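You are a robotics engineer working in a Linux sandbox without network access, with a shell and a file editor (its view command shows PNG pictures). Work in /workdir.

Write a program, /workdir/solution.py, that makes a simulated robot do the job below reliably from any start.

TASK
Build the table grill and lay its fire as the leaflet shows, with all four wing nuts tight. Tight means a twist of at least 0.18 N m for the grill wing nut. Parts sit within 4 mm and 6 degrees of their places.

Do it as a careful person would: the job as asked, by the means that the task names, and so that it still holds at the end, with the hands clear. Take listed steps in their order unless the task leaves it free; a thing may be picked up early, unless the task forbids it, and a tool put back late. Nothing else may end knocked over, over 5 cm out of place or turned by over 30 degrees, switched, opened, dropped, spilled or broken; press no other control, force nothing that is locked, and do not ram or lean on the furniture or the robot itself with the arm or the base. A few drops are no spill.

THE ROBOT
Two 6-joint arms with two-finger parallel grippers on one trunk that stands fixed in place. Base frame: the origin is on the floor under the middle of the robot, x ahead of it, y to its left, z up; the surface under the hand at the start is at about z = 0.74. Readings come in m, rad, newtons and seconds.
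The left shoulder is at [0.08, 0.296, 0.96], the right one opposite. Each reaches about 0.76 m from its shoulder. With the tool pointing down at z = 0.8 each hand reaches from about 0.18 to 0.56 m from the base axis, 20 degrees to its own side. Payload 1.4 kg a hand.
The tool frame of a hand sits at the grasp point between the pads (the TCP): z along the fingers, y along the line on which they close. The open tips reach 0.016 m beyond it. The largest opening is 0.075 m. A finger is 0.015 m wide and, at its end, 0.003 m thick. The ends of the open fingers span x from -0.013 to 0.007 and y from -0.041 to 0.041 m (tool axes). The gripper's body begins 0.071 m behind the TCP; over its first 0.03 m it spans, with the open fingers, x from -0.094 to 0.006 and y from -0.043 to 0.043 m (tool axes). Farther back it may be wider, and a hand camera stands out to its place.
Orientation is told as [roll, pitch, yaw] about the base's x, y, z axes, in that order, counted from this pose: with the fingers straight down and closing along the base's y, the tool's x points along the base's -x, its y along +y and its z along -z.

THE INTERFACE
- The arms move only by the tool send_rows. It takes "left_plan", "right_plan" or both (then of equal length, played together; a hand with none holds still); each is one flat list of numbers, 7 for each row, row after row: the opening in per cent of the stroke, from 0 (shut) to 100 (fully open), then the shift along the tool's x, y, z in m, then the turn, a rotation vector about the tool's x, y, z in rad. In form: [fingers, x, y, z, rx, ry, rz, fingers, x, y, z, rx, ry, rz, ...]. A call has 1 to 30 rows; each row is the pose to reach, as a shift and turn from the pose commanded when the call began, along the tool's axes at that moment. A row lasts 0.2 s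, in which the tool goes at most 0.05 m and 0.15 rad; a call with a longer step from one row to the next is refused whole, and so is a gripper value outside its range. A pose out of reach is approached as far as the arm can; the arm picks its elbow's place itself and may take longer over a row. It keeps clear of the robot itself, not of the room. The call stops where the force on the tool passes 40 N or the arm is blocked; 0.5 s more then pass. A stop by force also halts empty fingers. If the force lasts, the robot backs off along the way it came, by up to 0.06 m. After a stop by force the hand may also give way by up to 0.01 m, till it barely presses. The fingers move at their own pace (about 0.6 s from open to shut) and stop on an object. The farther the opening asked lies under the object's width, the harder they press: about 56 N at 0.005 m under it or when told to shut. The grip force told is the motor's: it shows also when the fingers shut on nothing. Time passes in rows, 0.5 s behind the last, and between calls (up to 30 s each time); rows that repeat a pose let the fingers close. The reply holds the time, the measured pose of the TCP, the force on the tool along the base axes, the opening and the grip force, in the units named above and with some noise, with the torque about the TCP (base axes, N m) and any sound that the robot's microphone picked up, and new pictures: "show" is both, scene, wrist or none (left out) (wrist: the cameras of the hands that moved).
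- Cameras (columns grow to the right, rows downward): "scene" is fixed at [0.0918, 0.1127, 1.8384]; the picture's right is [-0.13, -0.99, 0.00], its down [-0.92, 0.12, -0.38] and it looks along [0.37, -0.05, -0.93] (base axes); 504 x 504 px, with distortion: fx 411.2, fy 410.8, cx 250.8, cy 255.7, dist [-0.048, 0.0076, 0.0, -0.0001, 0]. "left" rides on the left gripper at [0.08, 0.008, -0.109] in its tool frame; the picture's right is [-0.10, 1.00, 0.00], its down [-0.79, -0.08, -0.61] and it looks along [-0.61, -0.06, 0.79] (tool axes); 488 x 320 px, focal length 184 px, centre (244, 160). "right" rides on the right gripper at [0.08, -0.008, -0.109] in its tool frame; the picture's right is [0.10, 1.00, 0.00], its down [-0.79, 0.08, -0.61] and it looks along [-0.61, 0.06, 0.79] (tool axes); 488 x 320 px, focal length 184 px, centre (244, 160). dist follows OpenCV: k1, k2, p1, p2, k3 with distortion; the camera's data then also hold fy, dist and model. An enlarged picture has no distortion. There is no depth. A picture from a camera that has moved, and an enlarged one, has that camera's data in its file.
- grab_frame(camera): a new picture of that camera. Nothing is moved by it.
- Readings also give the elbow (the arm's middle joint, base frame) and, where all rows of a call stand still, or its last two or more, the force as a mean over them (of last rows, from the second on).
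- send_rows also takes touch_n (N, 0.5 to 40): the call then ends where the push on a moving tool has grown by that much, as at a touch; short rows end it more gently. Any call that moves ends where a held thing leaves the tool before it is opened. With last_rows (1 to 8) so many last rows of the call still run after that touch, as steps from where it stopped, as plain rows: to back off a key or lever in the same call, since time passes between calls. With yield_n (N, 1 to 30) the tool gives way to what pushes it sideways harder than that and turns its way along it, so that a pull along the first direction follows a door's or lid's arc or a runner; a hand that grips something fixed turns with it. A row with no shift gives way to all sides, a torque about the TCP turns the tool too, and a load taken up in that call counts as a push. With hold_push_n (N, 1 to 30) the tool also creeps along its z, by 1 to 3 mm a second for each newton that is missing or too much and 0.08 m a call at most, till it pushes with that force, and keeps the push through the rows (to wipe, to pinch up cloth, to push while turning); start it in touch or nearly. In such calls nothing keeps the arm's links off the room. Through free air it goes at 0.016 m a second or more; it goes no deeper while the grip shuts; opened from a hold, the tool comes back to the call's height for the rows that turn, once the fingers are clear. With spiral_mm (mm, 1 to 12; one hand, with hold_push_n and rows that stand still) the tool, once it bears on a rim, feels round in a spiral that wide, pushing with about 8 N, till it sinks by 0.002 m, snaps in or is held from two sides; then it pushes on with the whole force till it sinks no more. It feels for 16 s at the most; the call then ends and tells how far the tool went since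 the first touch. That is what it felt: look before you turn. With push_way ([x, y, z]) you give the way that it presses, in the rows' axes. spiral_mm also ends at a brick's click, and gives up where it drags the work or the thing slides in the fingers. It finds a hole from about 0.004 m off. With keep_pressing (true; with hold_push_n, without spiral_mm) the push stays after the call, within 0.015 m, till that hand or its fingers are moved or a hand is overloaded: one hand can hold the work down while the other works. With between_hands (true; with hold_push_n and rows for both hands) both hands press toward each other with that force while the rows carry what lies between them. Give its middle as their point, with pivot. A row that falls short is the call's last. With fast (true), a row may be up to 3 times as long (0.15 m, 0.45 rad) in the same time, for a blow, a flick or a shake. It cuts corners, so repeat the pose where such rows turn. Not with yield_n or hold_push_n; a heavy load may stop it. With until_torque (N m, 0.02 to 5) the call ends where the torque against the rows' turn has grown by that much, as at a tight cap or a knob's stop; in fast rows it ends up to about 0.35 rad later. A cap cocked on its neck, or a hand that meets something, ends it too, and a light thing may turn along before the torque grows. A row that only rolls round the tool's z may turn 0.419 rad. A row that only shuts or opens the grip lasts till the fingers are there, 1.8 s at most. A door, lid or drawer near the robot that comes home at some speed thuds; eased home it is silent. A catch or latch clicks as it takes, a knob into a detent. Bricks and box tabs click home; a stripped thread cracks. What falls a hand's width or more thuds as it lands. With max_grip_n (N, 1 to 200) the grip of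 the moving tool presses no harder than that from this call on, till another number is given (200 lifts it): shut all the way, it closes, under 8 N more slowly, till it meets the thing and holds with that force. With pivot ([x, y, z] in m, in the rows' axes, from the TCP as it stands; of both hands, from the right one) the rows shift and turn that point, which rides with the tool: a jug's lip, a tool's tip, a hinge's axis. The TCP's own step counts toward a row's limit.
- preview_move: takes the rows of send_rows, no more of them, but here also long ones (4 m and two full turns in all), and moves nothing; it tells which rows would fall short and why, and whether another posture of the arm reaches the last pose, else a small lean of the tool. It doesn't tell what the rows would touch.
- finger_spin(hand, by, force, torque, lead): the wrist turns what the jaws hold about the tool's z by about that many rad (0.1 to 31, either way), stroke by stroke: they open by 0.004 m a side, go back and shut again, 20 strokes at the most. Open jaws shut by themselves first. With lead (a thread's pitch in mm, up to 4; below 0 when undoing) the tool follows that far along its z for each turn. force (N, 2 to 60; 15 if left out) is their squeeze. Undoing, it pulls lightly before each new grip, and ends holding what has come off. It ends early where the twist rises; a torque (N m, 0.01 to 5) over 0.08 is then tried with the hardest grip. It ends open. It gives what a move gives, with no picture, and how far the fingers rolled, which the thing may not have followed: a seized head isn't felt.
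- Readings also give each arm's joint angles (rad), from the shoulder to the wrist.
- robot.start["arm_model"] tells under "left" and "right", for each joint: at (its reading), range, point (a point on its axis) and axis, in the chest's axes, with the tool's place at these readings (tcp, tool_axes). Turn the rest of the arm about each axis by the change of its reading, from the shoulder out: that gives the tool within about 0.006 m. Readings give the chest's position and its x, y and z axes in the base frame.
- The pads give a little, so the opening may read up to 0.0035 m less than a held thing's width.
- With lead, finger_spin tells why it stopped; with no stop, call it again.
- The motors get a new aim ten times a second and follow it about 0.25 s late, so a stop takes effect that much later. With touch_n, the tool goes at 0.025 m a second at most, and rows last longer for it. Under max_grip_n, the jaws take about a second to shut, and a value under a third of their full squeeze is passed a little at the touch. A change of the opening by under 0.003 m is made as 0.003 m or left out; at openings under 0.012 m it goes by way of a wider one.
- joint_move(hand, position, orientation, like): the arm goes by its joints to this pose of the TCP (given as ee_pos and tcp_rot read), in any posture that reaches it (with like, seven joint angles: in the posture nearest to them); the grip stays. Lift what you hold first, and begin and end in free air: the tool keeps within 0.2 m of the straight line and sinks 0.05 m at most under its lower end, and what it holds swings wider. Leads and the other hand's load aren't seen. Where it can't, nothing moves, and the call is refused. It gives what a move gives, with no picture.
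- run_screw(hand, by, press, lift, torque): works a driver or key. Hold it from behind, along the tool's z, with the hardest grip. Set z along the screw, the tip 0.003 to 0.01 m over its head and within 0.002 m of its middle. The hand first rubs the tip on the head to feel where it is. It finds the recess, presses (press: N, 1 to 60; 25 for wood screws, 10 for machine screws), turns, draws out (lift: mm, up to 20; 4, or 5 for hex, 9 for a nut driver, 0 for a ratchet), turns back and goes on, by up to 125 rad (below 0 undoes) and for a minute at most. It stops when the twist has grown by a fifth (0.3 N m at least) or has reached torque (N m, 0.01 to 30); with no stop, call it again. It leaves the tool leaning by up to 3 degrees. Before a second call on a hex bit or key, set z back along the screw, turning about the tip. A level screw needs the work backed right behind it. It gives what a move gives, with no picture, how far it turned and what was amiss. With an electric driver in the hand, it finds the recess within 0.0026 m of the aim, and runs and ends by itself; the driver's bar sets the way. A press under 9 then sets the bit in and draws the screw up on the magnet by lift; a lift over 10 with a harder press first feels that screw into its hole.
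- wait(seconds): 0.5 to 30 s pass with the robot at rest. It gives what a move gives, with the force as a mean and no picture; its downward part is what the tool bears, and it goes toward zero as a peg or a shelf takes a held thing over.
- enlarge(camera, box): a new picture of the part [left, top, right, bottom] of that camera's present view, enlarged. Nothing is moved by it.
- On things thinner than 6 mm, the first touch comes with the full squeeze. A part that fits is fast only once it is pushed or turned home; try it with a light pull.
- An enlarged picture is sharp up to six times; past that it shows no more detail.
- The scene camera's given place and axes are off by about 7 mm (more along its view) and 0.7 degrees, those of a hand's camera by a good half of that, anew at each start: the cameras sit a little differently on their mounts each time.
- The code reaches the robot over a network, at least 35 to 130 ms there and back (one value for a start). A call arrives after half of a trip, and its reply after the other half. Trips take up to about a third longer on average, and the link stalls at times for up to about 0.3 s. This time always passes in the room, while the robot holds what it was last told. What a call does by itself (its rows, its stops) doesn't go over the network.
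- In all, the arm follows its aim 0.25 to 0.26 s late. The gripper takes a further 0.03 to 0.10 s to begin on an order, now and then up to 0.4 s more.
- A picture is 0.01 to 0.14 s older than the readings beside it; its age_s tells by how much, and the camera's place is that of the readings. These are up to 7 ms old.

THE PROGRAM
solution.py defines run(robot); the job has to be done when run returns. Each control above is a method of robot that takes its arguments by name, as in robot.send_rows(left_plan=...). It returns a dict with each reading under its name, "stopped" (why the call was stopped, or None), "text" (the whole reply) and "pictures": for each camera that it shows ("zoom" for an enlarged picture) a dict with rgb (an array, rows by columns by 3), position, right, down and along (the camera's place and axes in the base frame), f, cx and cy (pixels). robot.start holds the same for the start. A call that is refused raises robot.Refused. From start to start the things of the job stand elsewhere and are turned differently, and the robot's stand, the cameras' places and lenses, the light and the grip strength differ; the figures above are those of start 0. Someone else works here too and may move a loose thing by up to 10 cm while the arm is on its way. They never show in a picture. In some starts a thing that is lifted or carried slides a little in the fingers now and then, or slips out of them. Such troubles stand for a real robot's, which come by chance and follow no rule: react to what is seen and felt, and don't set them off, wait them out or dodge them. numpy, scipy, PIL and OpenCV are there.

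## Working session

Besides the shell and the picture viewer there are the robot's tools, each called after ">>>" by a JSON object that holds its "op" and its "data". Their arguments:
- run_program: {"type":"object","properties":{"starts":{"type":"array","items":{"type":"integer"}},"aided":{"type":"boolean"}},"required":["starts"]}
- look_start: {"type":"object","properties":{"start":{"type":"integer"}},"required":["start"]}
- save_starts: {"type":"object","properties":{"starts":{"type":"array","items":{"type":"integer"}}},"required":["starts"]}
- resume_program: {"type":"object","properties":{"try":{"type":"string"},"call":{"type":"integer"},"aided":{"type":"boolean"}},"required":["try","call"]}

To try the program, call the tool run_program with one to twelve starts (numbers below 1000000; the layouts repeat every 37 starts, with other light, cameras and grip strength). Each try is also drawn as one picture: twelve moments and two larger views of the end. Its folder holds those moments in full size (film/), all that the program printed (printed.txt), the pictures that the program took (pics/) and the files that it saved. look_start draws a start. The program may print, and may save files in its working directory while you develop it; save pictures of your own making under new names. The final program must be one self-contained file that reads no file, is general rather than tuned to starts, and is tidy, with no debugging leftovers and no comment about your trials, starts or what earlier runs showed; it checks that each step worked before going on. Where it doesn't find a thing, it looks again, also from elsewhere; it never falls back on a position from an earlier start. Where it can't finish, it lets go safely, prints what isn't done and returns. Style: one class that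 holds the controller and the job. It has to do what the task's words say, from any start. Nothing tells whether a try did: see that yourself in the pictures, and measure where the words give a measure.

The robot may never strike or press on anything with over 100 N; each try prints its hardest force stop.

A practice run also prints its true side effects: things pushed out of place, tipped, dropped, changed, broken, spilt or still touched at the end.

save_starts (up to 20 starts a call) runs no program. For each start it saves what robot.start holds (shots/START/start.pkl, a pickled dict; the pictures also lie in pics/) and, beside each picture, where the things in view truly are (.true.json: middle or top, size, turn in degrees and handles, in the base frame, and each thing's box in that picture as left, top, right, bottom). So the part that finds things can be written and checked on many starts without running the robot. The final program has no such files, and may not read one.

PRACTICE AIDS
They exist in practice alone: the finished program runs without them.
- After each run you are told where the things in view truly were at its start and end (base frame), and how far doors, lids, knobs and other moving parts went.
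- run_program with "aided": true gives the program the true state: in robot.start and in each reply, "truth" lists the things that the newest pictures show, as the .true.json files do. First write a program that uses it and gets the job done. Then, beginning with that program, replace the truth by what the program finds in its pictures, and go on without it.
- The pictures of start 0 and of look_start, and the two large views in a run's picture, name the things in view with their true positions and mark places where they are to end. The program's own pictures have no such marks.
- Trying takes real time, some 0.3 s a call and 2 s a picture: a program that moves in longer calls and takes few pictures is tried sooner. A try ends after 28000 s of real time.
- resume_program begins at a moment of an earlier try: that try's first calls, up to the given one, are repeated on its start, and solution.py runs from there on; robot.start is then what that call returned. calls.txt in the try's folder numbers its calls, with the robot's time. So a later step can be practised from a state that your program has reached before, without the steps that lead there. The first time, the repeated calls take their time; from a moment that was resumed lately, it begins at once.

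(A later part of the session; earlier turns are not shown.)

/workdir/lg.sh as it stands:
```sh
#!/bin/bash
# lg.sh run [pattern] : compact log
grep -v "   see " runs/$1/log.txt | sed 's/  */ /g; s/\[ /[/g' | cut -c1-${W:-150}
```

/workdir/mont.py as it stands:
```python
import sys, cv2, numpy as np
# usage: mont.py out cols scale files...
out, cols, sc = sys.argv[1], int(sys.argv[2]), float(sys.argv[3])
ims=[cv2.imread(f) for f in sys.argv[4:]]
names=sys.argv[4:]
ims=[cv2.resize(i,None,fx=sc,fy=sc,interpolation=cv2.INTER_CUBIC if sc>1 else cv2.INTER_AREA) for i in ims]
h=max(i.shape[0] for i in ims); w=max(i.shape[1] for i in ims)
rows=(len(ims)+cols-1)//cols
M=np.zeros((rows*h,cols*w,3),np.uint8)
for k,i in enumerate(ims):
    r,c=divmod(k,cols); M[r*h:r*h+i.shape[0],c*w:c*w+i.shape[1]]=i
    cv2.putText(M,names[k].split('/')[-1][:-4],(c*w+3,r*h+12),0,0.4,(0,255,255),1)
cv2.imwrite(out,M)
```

```bash
cd /workdir; for s in 5 17 18 6; do echo "--- $s"; W=210 ./lg.sh 036_start$s | grep -v "^ *File\|\^\^" | head -50; done
```

```text
--- 5
8 9s ADOPT leaflet [581.5 37.7 738. ] up 1.0
8 9s ADOPT bowl [481.2 360.4 740.9] up 1.0
8 9s ADOPT pan [250.9 330.3 740.3] up 1.0
8 9s ADOPT grate [597.1 -301.9 739.8] up 1.0
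8 9s ADOPT shield stand [473.2 -58.2 741.1] up 1.0
8 9s ADOPT handle [272.5 505.5 739.8] up 1.0
8 9s ADOPT handle [272.2 523.5 739.9] up 1.0
8 9s ADOPT log [508.8 -168.3 737.7] up 1.0
8 9s ADOPT log [271.4 -418.2 739.7] up 1.0
8 9s ADOPT log [222.4 -280.1 739.7] up 1.0
8 9s ADOPT nut [204.9 473.9 740. ] up 1.0
8 9s ADOPT nut [328.5 201.3 741.1] up 1.0
53 71s scan [560. 200.]
59 83s ADOPT leg stand [480.1 121.5 740.1] up 1.0
59 83s scan [560. -50.]
65 95s scan [560. -320.]
70 98s scan [300. -350.]
75 104s scan [300. -80.]
82 116s scan [300. 200.]
87 120s ADOPT nut [165.3 261.6 739.9] up 1.0
87 120s scan [300. 480.]
92 123s FORGET handle 18 [276.7 513.3 740. ]
92 123s ADOPT nut [293.5 549.5 740. ] up 1.0
92 123s scan [560. 480.]
97 128s == CHECKPOINT prepared {'rack': 1, 'handle': 1, 'lighter': 2} real 197 cpu 26
97 128s == CHECKPOINT dragged real 198 cpu 26
97 128s PLAN shield 16 right cost 0.1 seat table pad [0. 0. 62.] tilt 8 yaws 91 -90 23 23 lean 0.00 from [477.2 -57.8]
112 145s held [-0. 0. 0.8 0.6 17.2 -1.1] w2.4
113 145s == CHECKPOINT end real 221 cpu 27
--- 17
8 10s ADOPT leaflet [732.9 209.4 740.1] up 1.0
8 10s ADOPT bowl [760.9 577.1 740.6] up 1.0
8 10s ADOPT pan [469.8 627.9 738.8] up 1.0
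8 10s ADOPT rack [535.6 -46.3 740.1] up 1.0
8 10s ADOPT grate [801.2 -161.2 739.8] up 1.0
8 10s ADOPT shield stand [640.1 104.8 740.2] up 1.0
8 10s ADOPT handle [353.2 176.7 740.1] up 1.0
8 10s ADOPT handle [423.7 371.3 740.2] up 1.0
8 10s ADOPT log [530.2 -197.9 740. ] up 1.0
8 10s ADOPT log [509.6 -344.3 740. ] up 1.0
8 10s ADOPT log [428.9 -190.1 739.9] up 1.0
8 10s ADOPT lighter [507.1 -266.8 739.9] up 1.0
8 10s ADOPT lighter [357. 77.4 739.9] up 1.0
8 10s ADOPT nut [329.5 272.6 739.8] up 1.0
8 10s ADOPT nut [321.1 334.9 739.8] up 1.0
8 10s ADOPT nut [551.1 381.5 739.9] up 1.0
8 10s ADOPT nut [510.7 449.4 739.8] up 1.0
29 54s scan [560. 200.]
36 67s scan [560. -50.]
42 79s scan [560. -320.]
47 83s scan [300. -350.]
52 88s scan [300. -80.]
59 100s scan [300. 200.]
64 104s scan [300. 480.]
69 108s scan [560. 480.]
74 112s == CHECKPOINT prepared {'leg stand': 1} real 165 cpu 22
74 112s DRAG handle 19 left [418.8 366.9] by [-110.9 45.9 0. ] z [-0. 0. -100.] x [22.9 -97.3 -0. ]
83 130s scan [357.2 422.6]
88 136s dragged [array([-69.8, -194. ]), array([-60.3, 55.7])] 1
88 136s truth [[0.359, 0.415, 0.747], [0.347, 0.166, 0.747]]
88 136s NO DRAG bowl
88 136s NO DRAG grate
88 136s DRAG log 22 right [425.4 -194. ] by [-70. 0. 0.] z [54.2 15.7 -82.5] x [27.9 -96. -0. ]
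97 161s scan [379.1 -187.6]
102 168s dragged [array([101. , -8.1]), array([80.7, -154.6]), array([-46., 6.])] -1
102 168s truth [[0.5, -0.353, 0.754], [0.375, -0.192, 0.754], [0.521, -0.207, 0.754]]
102 168s NO DRAG log
102 168s == CHECKPOINT dragged real 225 cpu 26
102 168s Traceback (most recent call last):
 try: body(d)
 plan=d.plan(sh,turns_of('shield',spot),.02); plan.spot=spot; d.take(plan)
AttributeError: 'NoneType' object has no attribute 'spot' and no __dict__ for setting new attributes

102 168s == CHECKPOINT end real 226 cpu 27
--- 18
13 9s ADOPT leaflet [682.8 173.2 739.1] up 1.0
13 9s ADOPT bowl [606.6 519.1 741.3] up 1.0
13 9s ADOPT pan [340.4 582.9 739.6] up 1.0
13 9s ADOPT rack [279.6 -116.3 739.7] up 1.0
13 9s ADOPT grate [462.9 -151. 741.3] up 1.0
13 9s ADOPT leg stand [537.9 206. 739.9] up 1.0
13 9s ADOPT shield stand [535.8 35.8 739.9] up 1.0
13 9s ADOPT handle [288. -262.6 740.1] up 1.0
13 9s ADOPT handle [501.3 348.6 739.4] up 1.0
13 9s ADOPT log [663.6 -216.6 740. ] up 1.0
13 9s ADOPT log [729.3 -93.6 740. ] up 1.0
13 9s ADOPT log [259.1 -353.3 740.1] up 1.0
13 9s ADOPT lighter [223.2 35.3 740. ] up 1.0
13 9s ADOPT lighter [397.9 -284.3 740. ] up 1.0
13 9s ADOPT nut [252.6 84.9 740. ] up 1.0
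13 9s ADOPT nut [315. 306.8 739.9] up 1.0
13 9s ADOPT nut [255.7 240.8 739.9] up 1.0
13 9s ADOPT nut [373.1 319.1 739.9] up 1.0
53 69s == CHECKPOINT prepared {} real 116 cpu 19
53 69s DRAG log 26 right [730.6 -92.5] by [-138.6 -57.4 0. ] z [68.2 22.3 -69.7] x [-31.1 95. 0. ]
65 90s FORGET log 26 [577.8 -147.7 740. ]
65 90s scan [577.8 -147.7]
70 94s ADOPT log [730.5 -91.4 739.9] up 1.0
70 94s dragged [array([-63. , -121.2]), array([-467. , -258.5]), array([0. , 1.1])] -1
70 94s truth [[0.26, -0.345, 0.754], [0.66, -0.206, 0.754], [0.724, -0.084, 0.754]]
70 94s DRAG log 34 right [730.6 -91.3] by [-138.6 -57.4 0. ] z [74.8 23.3 -62.2] x [29.7 -95.5 -0. ]
80 112s FORGET log 34 [584.8 -152.7 740. ]
80 112s scan [584.8 -152.7]
85 116s ADOPT log [728.7 -92.4 739.9] up 1.0
85 116s dragged [array([-62.7, -122.2]), array([-466.9, -259.3]), array([-2., -1.])] 1
85 116s truth [[0.26, -0.345, 0.754], [0.66, -0.206, 0.754], [0.72, -0.085, 0.754]]
85 116s DRAG log 35 right [728.6 -92.3] by [-138.6 -57.4 0. ] z [75.2 22.1 -62.2] x [-28.2 96. 0. ]
97 135s FORGET log 35 [579. -153. 740.]
97 135s scan [579. -153.]
102 138s ADOPT log [735.8 -84.9 740.3] up 1.0
102 138s dragged [array([-63.2, -122.5]), array([-464.8, -258.2]), array([7. , 7.3])] -0
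102 138s truth [[0.26, -0.345, 0.754], [0.648, -0.212, 0.754], [0.715, -0.086, 0.754]]
102 138s == CHECKPOINT dragged real 201 cpu 23
102 138s PLAN shield 22 left cost 2.2 seat table pad [0. 0. 62.] tilt -0 yaws 90 -90 23 23 lean 0.09 from [540.1 39.3]
121 161s held [-0. 0.1 -0.3 7.7 -74. 4.1] w2.4
122 161s == CHECKPOINT end real 234 cpu 24
--- 6
13 10s ADOPT leaflet [731.1 32.7 737. ] up 1.0
13 10s ADOPT bowl [703.2 436.6 741.3] up 1.0
13 10s ADOPT pan [470.2 392.5 740.3] up 1.0
13 10s ADOPT rack [447.4 -208.1 740.4] up 1.0
13 10s ADOPT grate [585.8 -215.1 740.4] up 1.0
13 10s ADOPT leg stand [622.7 160.4 739.8] up 1.0
13 10s ADOPT shield stand [622.2 -10.7 740.1] up 1.0
13 10s ADOPT handle [401.4 222.5 740. ] up 1.0
13 10s ADOPT handle [362.3 35. 740.1] up 1.0
13 10s ADOPT log [328. -258.4 740.1] up 1.0
13 10s ADOPT log [350.8 -354.4 740.1] up 1.0
13 10s ADOPT log [660.2 -339.6 740. ] up 1.0
13 10s ADOPT lighter [511.5 -371.2 740. ] up 1.0
13 10s ADOPT lighter [315.2 -20.8 740. ] up 1.0
13 10s ADOPT nut [369.1 161.1 739.9] up 1.0
13 10s ADOPT nut [337.6 491.3 739.9] up 1.0
13 10s ADOPT nut [382.2 274.3 740. ] up 1.0
13 10s ADOPT nut [416.4 479. 739.9] up 1.0
64 113s == CHECKPOINT prepared {} real 161 cpu 20
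64 113s DRAG log 27 right [662.9 -340.7] by [-150. 0. 0.] z [38.9 -2.6 -92.1] x [-6.7 -99.8 -0. ]
76 134s scan [533.2 -341.5]
81 136s dragged [array([-332.5, 81.3]), array([-309.8, -14.7]), array([-126.4, -3.2])] -0
81 136s truth [[0.361, -0.347, 0.754], [0.544, -0.336, 0.754], [0.339, -0.252, 0.754]]
81 136s == CHECKPOINT dragged real 191 cpu 21
81 136s PLAN shield 22 right cost 5.9 seat table pad [48. 0. 62.] tilt -22 yaws -90 90 23 23 lean -0.27 from [625.5 -12.4]
99 156s held [-0.9 -0.8 1.9 151.5 -59.7 -54.3] w4.6
100 156s == CHECKPOINT end real 219 cpu 22
```

```bash
cd /workdir; tail -8 runs/036_start6/calls.log | cut -c1-220; ls runs/036_start5/o | tr '\n' ' '; ls runs/036_start17/o | tr '\n' ' '; ls runs/036_start5/pics | head -5; python3 mont.py v/m.png 2 0.8 runs/036_start5/o/0008.jpg runs/036_start5/o/0082.jpg runs/036_start5/o/0075.jpg runs/036_start17/o/0036.jpg
```

```text
88 146.8 send_rows {'right_plan': 3} None [3.6, 0.4, 1.0] [0.04, 0.16, 0.0] 0.0228 0.1 ["right joints allow a turn about the tool's z of: [0.0, -0.524]"]
91 148.0 send_rows {'right_plan': 1} None [-5.7, -1.6, -0.4] [0.07, -0.08, 0.01] 0.0228 0.0 ["right joints allow a turn about the tool's z of: [0.0, -0.524]"]
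92 148.8 send_rows {'right_plan': 1} None [-7.6, -1.3, 0.3] [-0.02, -0.01, 0.04] 0.0228 0.0 ["right joints allow a turn about the tool's z of: [0.0, -0.524]"]
93 149.7 send_rows {'right_plan': 1} None [-7.7, -1.9, -0.4] [-0.01, -0.06, 0.01] 0.0228 0.1 ["right joints allow a turn about the tool's z of: [0.0, -0.349]"]
94 150.5 send_rows {'right_plan': 1} None [5.5, 1.4, 0.9] [-0.01, 0.06, 0.02] 0.0228 0.1 ["right joints allow a turn about the tool's z of: [0.0, -0.524]"]
95 152.9 send_rows {'right_plan': 1, 'max_grip_n': 12} None [4.6, 1.6, -0.2] [0.04, 0.15, 0.2] 0.0063 13.7 ["right joints allow a turn about the tool's z of: [0.0, -0.524]"]
96 154.5 send_rows {'right_plan': 5} None [-4.6, 0.9, -6.8] [-0.12, 0.07, 0.03] 0.0056 8.4 ["right joints allow a turn about the tool's z of: [0.0, -0.349]"]
97 155.8 send_rows {'right_plan': 1, 'max_grip_n': 200} None [7.1, 2.7, -5.6] [-0.29, 0.82, 0.47] 0.0046 56.7 ["right joints allow a turn about the tool's z of: [0.0, -0.349]"]
0008.jpg 0011.jpg 0013.jpg 0015.jpg 0020.jpg 0025.jpg 0030.jpg 0034.jpg 0036.jpg 0038.jpg 0043.jpg 0048.jpg 0053.jpg 0059.jpg 0065.jpg 0070.jpg 0075.jpg 0082.jpg 0087.jpg 0092.jpg 0097.jpg 0101.jpg 0104.jpg 0107.jpg 0112.jpg 0113.jpg 0008.jpg 0011.jpg 0013.jpg 0015.jpg 0018.jpg 0022.jpg 0024.jpg 0026.jpg 0029.jpg 0036.jpg 0042.jpg 0047.jpg 0059.jpg 0064.jpg 0069.jpg 0074.jpg 0076.jpg 0078.jpg 0083.jpg 0088.jpg 0092.jpg 0094.jpg 0097.jpg 0102.jpg 000_left.json
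000_left.png
000_right.json
000_right.png
000_scene.json
```

View /workdir/v/m.png

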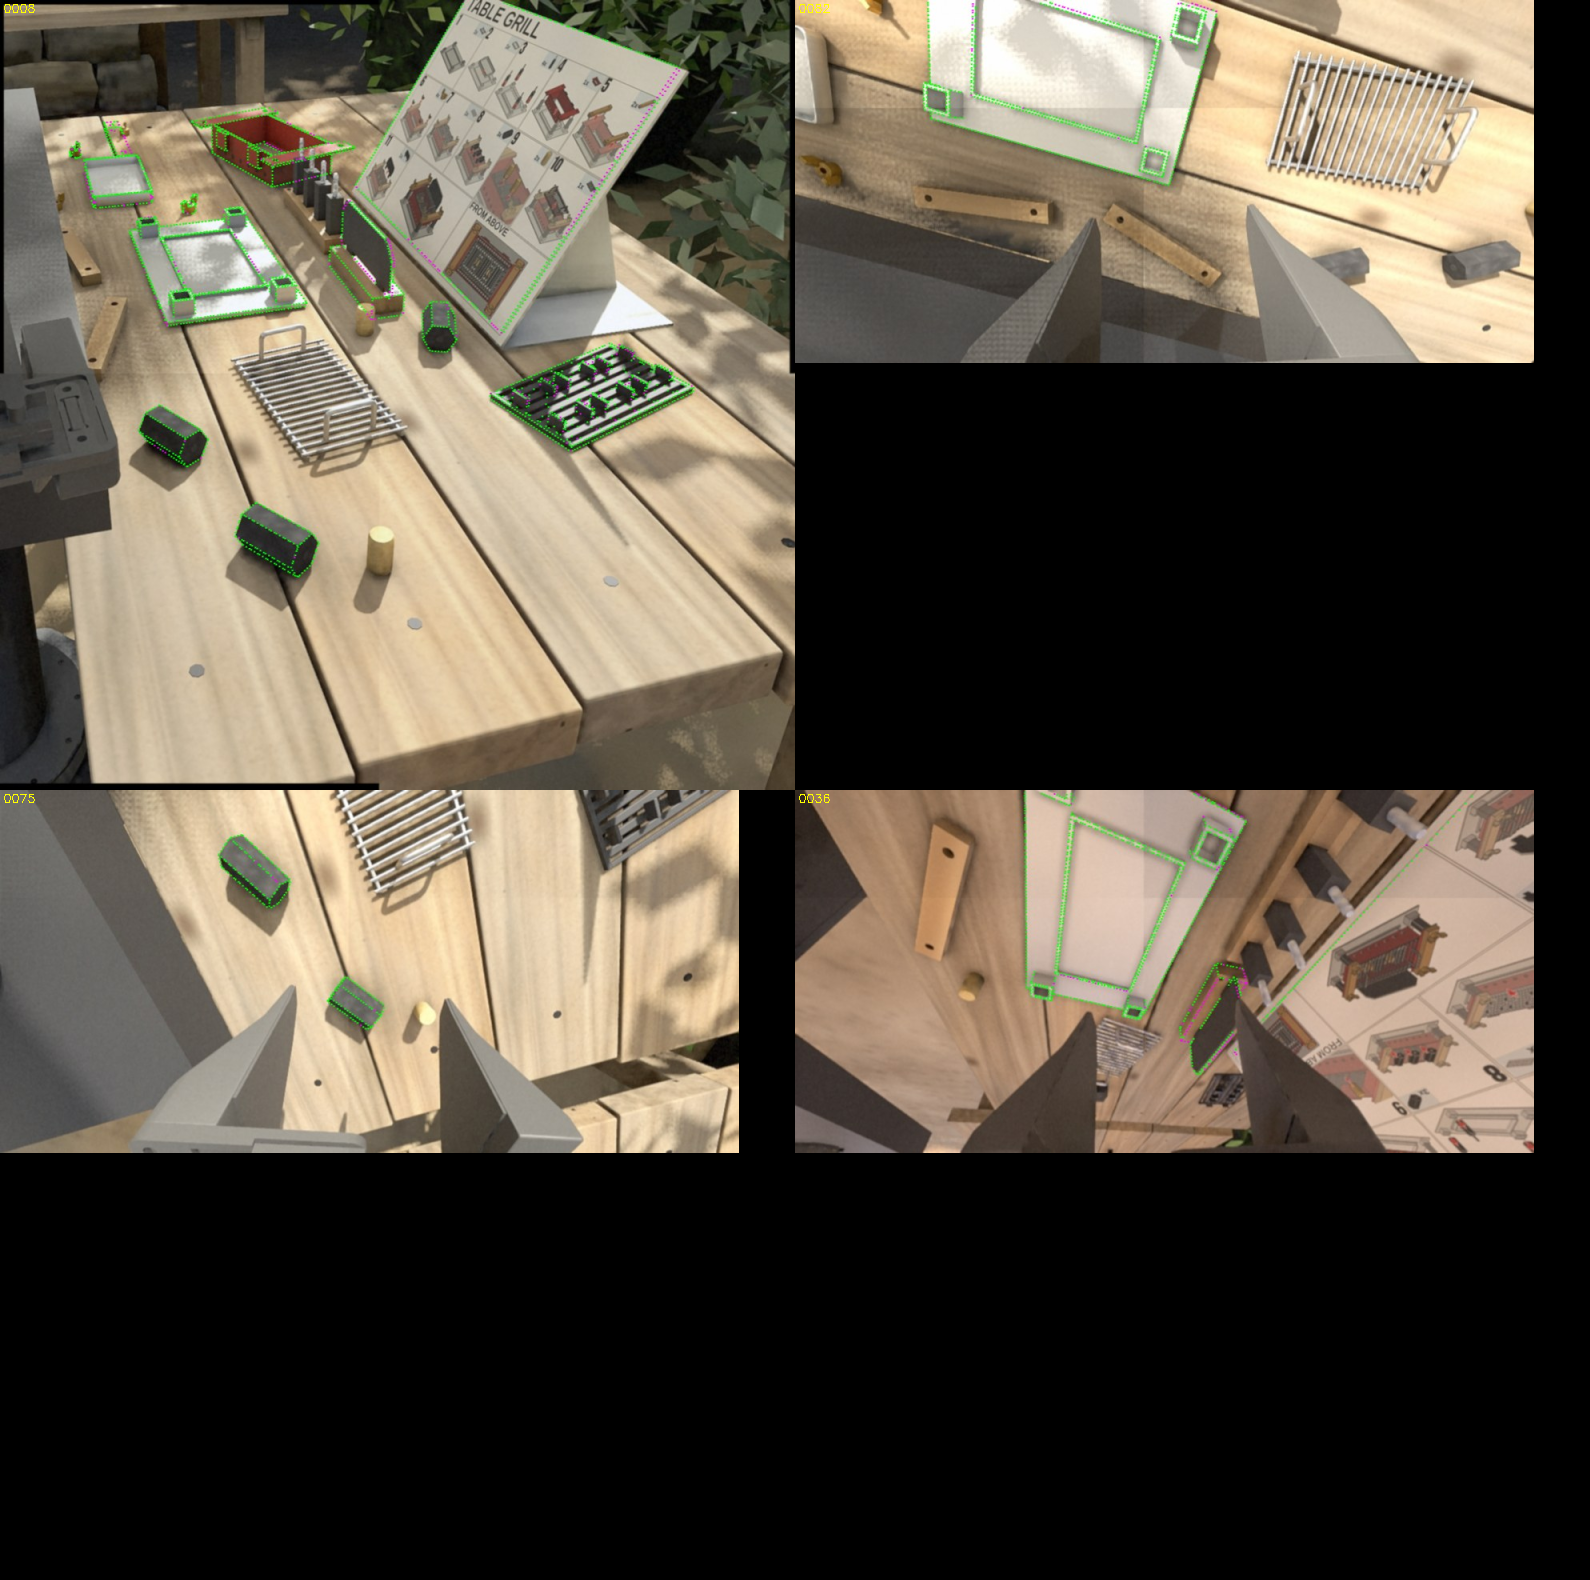

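```bash
cd /workdir; python3 - <<'E'
import cv2,numpy as np
ims=[]
for s in range(25):
    im=cv2.resize(cv2.imread(f'shots/{s}/pics/000_scene.png'),(320,320),interpolation=cv2.INTER_AREA); cv2.putText(im,str(s),(3,22),0,.8,(0,255,255),2); ims.append(im)
cv2.imwrite('v/m.png',np.vstack([np.hstack(ims[i*5:i*5+5]) for i in range(5)]))
E
```

```text
(no output)
```

View /workdir/v/m.png

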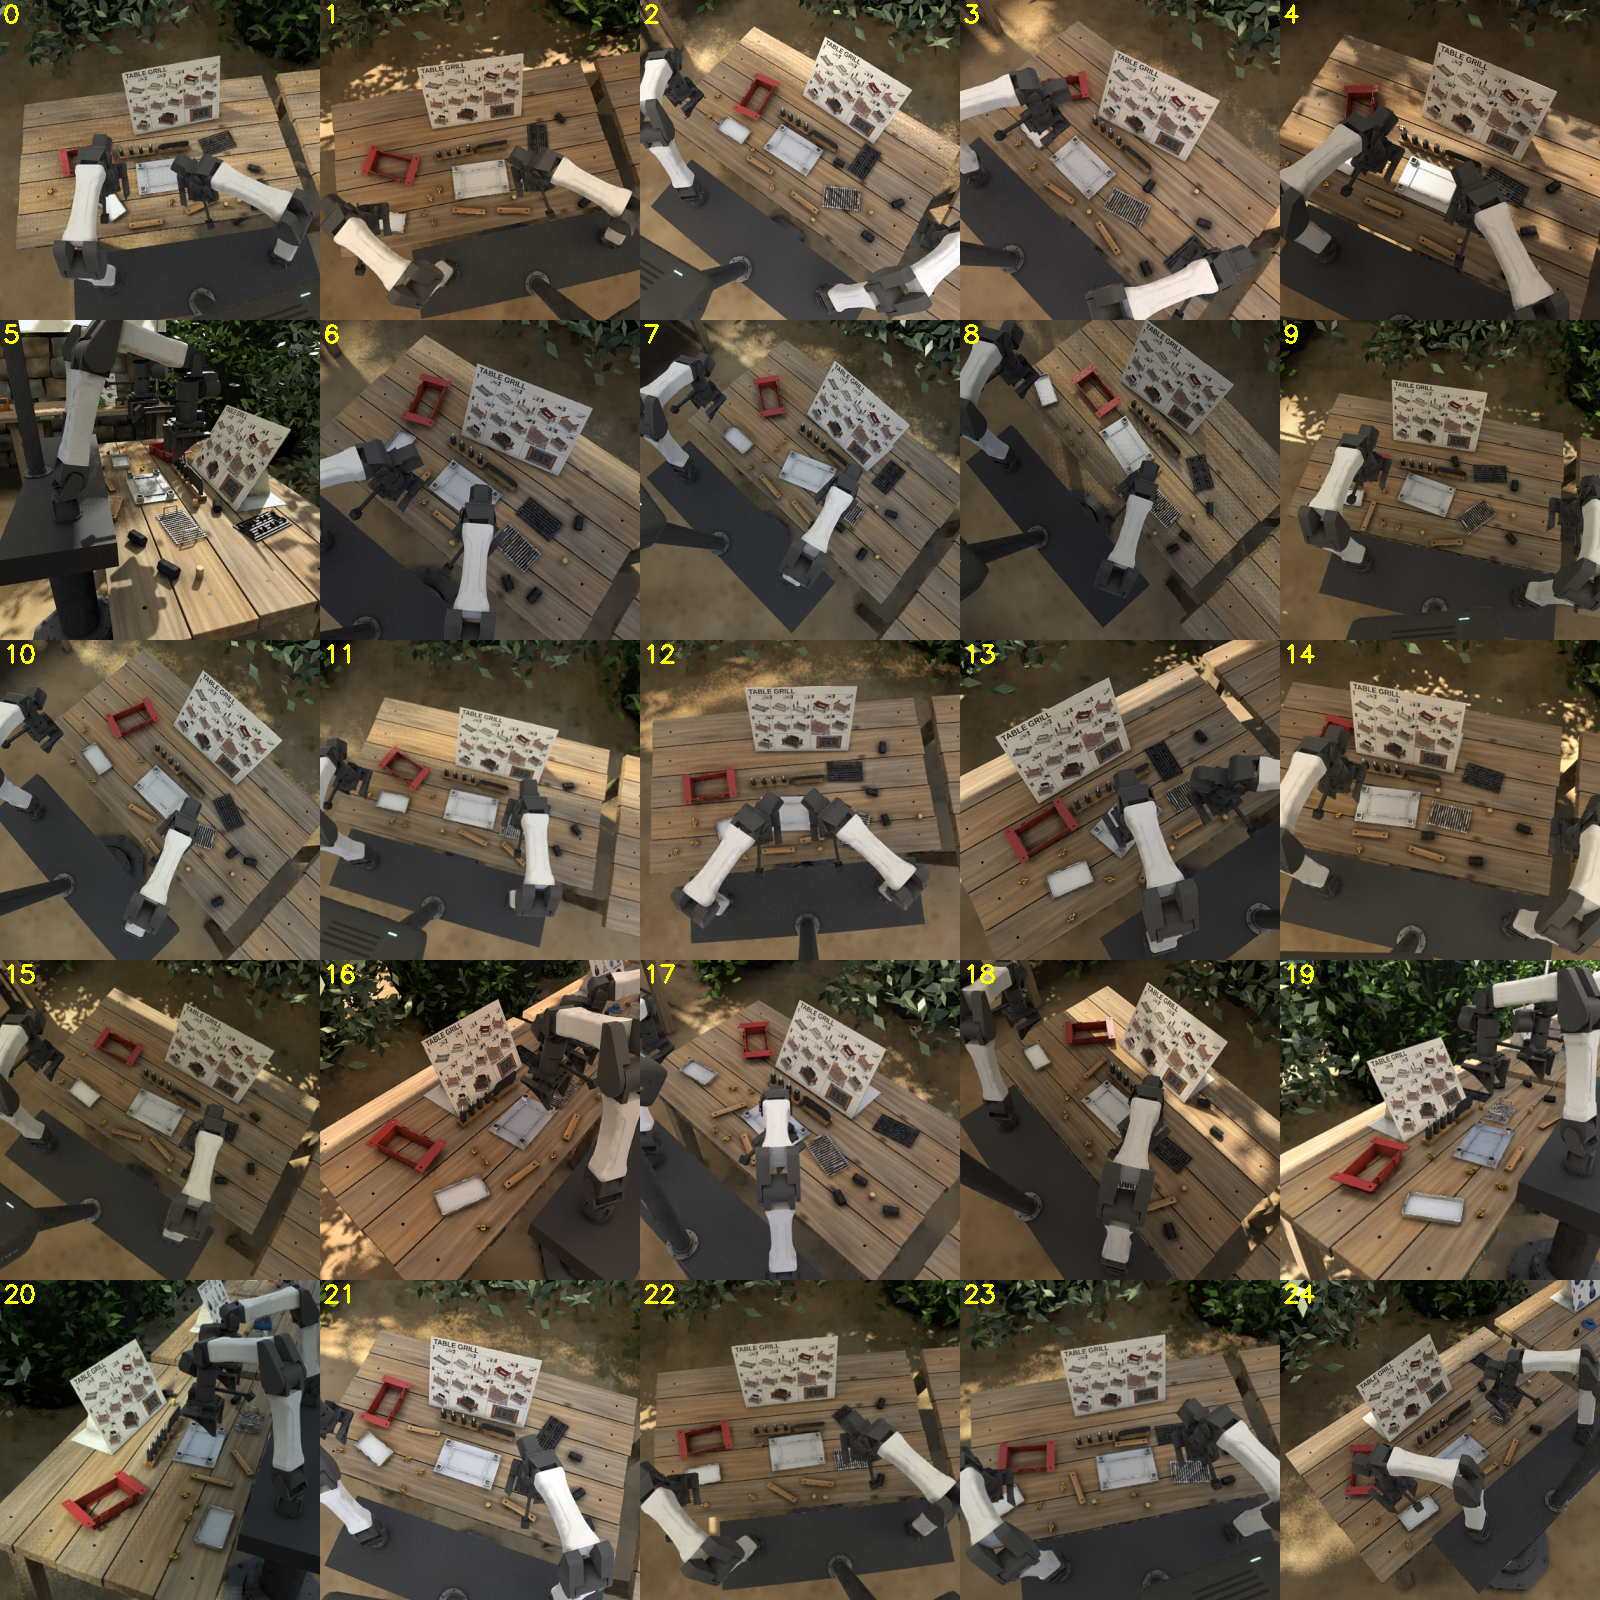

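```bash
cd /workdir; sed -n '/^5[4-9] \|^6[0-5] /p' runs/036_start18/calls.log | cut -c1-150; grep -A22 "DRAG log 26" runs/036_start18/log.txt | sed 's/  */ /g' | cut -c1-150; tail -22 runs/036_start6/log.txt | sed 's/  */ /g' | cut -c1-150; ls runs/036_start18/o | sed -n '10,18p' | tr '\n' ' '; ls runs/036_start6/o | tail -4
```

```text
54 75.6 send_rows {'right_plan': 26} None [1.9, 0.2, 2.9] [-0.02, 0.16, 0.04] 0.0 38.9 ["right joints allow a turn about the tool's z of: [0.349, -0.6
56 77.0 send_rows {'right_plan': 3} None [-10.1, -3.8, 2.3] [-0.01, -0.07, 0.03] 0.0 39.3 ["right joints allow a turn about the tool's z of: [0.349, -
58 78.4 send_rows {'right_plan': 2} None [-8.9, -2.5, 1.4] [0.02, -0.18, 0.01] 0.0 39.3 ["right joints allow a turn about the tool's z of: [0.349, -0.
59 79.2 send_rows {'right_plan': 1} None [-7.2, -0.9, 0.5] [0.07, 0.01, -0.02] 0.0 39.2 ["right joints allow a turn about the tool's z of: [0.349, -0.
60 80.0 send_rows {'right_plan': 1} None [10.8, 2.1, -1.3] [-0.08, 0.02, 0.01] 0.0 39.3 ["right joints allow a turn about the tool's z of: [0.349, -0.
61 80.8 send_rows {'right_plan': 1} None [10.4, 2.2, -1.9] [-0.06, 0.15, -0.06] 0.0 39.4 ["right joints allow a turn about the tool's z of: [0.349, -0
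62 87.4 send_rows {'right_plan': 30} None [5.5, 2.3, -4.0] [-0.06, 0.16, -0.07] 0.0 39.4 ["right joints allow a turn about the tool's z of: [0.349, -3
63 89.0 send_rows {'right_plan': 5} None [3.1, 0.9, -1.9] [-0.1, 0.08, -0.09] 0.0 39.6 ["right joints allow a turn about the tool's z of: [0.349, -3.6
64 90.4 send_rows {'right_plan': 4} None [1.6, 0.8, -3.0] [0.07, -0.13, 0.01] 0.0 39.4 ["right joints allow a turn about the tool's z of: [0.349, -3.6
53 69s DRAG log 26 right [730.6 -92.5] by [-138.6 -57.4 0. ] z [ 68.2 22.3 -69.7] x [-31.1 95. 0. ]
55 76s see log 26 0.64 156 [ 0.3 -0.5 -0.7 -2. 5.2 -2.5] m0.4
57 77s see log 26 0.70 123 [-0.4 0.4 0.7 -5.9 2.2 -2.1] m0.6
58 78s see nudge [ 3.9 -5.6 -4.8] -> [-1.7 0.4 -3.1] [ 0.5 -0.4 -10.4 27. 39.4 9.8]
59 79s see nudge [-1.7 0.4 -3.1] -> [ 2.1 -0.2 4.4] [ -0.8 -2.5 -16.4 2.3 -6.5 15. ]
60 80s see nudge [ 2.1 -0.2 4.4] -> [-1.7 0. -3.7] [ -0.5 -1.9 32.6 -16.7 7. -23.5]
61 81s see nudge [-1.7 0. -3.7] -> [ 2.1 -1.8 2.1] [ -2.5 1.9 -21.2 6.2 -6.2 20. ]
65 90s see log 26 0.10 100 [ 11.3 -5.2 9.4 -7.1 -20.7 11.4] m2.0
65 90s FORGET log 26 [ 577.8 -147.7 740. ]
65 90s scan [ 577.8 -147.7]
70 94s see grate 15 0.61 440 [-1.1 0. -0.8 -2.9 -3.1 -5.3] m0.7
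70 94s see shield stand 21 0.58 320 [-0.3 -0.1 -0.6 -2.7 -2.2 0.9] m0.6
70 94s see log 25 0.74 46 [-0.6 -0.3 -0.8 0.6 1.8 2.7] m0.9
70 94s ADOPT log [730.5 -91.4 739.9] up 1.0
70 94s see log 34 0.74 66 [ 0.2 -0.1 -0.2 -0. 0.2 2.8] m0.2
70 94s dragged [array([ -63. , -121.2]), array([-467. , -258.5]), array([0. , 1.1])] -1
70 94s truth [[0.26, -0.345, 0.754], [0.66, -0.206, 0.754], [0.724, -0.084, 0.754]]
70 94s DRAG log 34 right [730.6 -91.3] by [-138.6 -57.4 0. ] z [ 74.8 23.3 -62.2] x [ 29.7 -95.5 -0. ]
72 99s see log 34 0.63 206 [ 0.3 0.1 -0.4 0.4 3.3 1. ] m0.3
74 100s see log 34 0.57 176 [-0.7 -2.3 0.4 -0.6 0.9 -4.2] m1.2
75 101s see nudge [-1.9 2.1 -0.2] -> [0.6 0.1 2.7] [ 1.1 1.1 1.2 -18.9 -20.3 -1.6]
76 102s see nudge [0.6 0.1 2.7] -> [-0.3 0.1 -0.9] [ 0.3 -0.9 22. -27.2 1.3 0.7]
80 112s see log 34 0.11 137 [ 17.1 -1.4 11.4 -8.3 -27.5 -4.6] m2.8
81 136s see log 26 0.75 94 [-0.5 0. -1. 0.9 1.5 0.2] m0.7
81 136s see log 27 0.76 84 [ 1.8 2.7 0.2 -0.3 -0.7 1.3] m1.1
81 136s see lighter 28 0.62 37 [-1. -0.5 0.2 0.9 -2.7 -0.7] m1.1
81 136s dragged [array([-332.5, 81.3]), array([-309.8, -14.7]), array([-126.4, -3.2])] -0
81 136s truth [[0.361, -0.347, 0.754], [0.544, -0.336, 0.754], [0.339, -0.252, 0.754]]
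81 136s == CHECKPOINT dragged real 191 cpu 21
81 136s PLAN shield 22 right cost 5.9 seat table pad [48. 0. 62.] tilt -22 yaws -90 90 23 23 lean -0.27 from [625.5 -12.4]
84 144s see shield stand 21 0.67 380 [-3. 1.8 1.3 2.8 3.5 -0.5] m0.8
84 144s see shield 22 0.74 168 [ 0. -0. -0.4 -1.5 1. 0.7] m0.4
87 145s see shield stand 21 0.62 338 [ 1.4 0.7 -0.4 -0.7 -2.3 -2.7] m0.9
87 145s see shield 22 0.73 163 [-0. 0.1 -0. -0.3 0.1 0.9] m0.3
90 147s see shield stand 21 0.63 358 [ 1.6 -0.6 -2.1 -6.5 -4.2 -2.1] m1.5
90 147s see shield 22 0.78 160 [-0.2 0.1 -0.1 -1.5 -1.4 0.3] m0.6
91 148s see nudge [-1. 1.4 -1.4] -> [-2.2 -0.6 -1.3] [ 1.4 -5.1 0.1 15.6 -14.7 -9.3]
92 149s see nudge [-2.2 -0.6 -1.3] -> [ 0.4 0.3 -1.7] [ -0.1 4.9 -2.7 -15. 2.1 2. ]
93 150s see nudge [ 0.4 0.3 -1.7] -> [0.1 0.2 1.5] [ 0.4 -1.8 -11.6 18.5 -1.1 -6.6]
94 150s see nudge [0.1 0.2 1.5] -> [-0.5 0.1 -1.7] [ -0. 0.5 11.5 -11.7 0.4 1. ]
99 156s see shield 22 0.64 198 [-2.9 -0.2 2.1 1.7 52.8 8.7] m0.5
99 156s held [ -0.9 -0.8 1.9 151.5 -59.7 -54.3] w4.6
100 156s see shield 22 0.81 92 [-0.4 -0.1 -0.2 -3. -1.7 -0.3] m0.4
100 156s see shield stand 21 0.56 137 [ 0.2 0.9 -0.5 -0.5 -0.2 0.6] m0.8
100 156s == CHECKPOINT end real 219 cpu 22
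0041.jpg 0046.jpg 0048.jpg 0053.jpg 0055.jpg 0057.jpg 0065.jpg 0070.jpg 0072.jpg 0087.jpg
0090.jpg
0099.jpg
0100.jpg
```

```bash
cd /workdir/src; wc -l *.py
```

```text
   189 1_geometry.py
   125 2_parts.py
   283 3_vision.py
   170 4_arm.py
   383 5_job.py
   166 6_find.py
   192 7_plan.py
   438 8_work.py
   115 dev_base.py
     5 dev_cal.py
     4 dev_show.py
    23 dev_x1.py
    19 dev_x2.py
     3 dev_x3.py
    20 dev_x4.py
    18 dev_x5.py
    15 dev_x6.py
  2168 total
```

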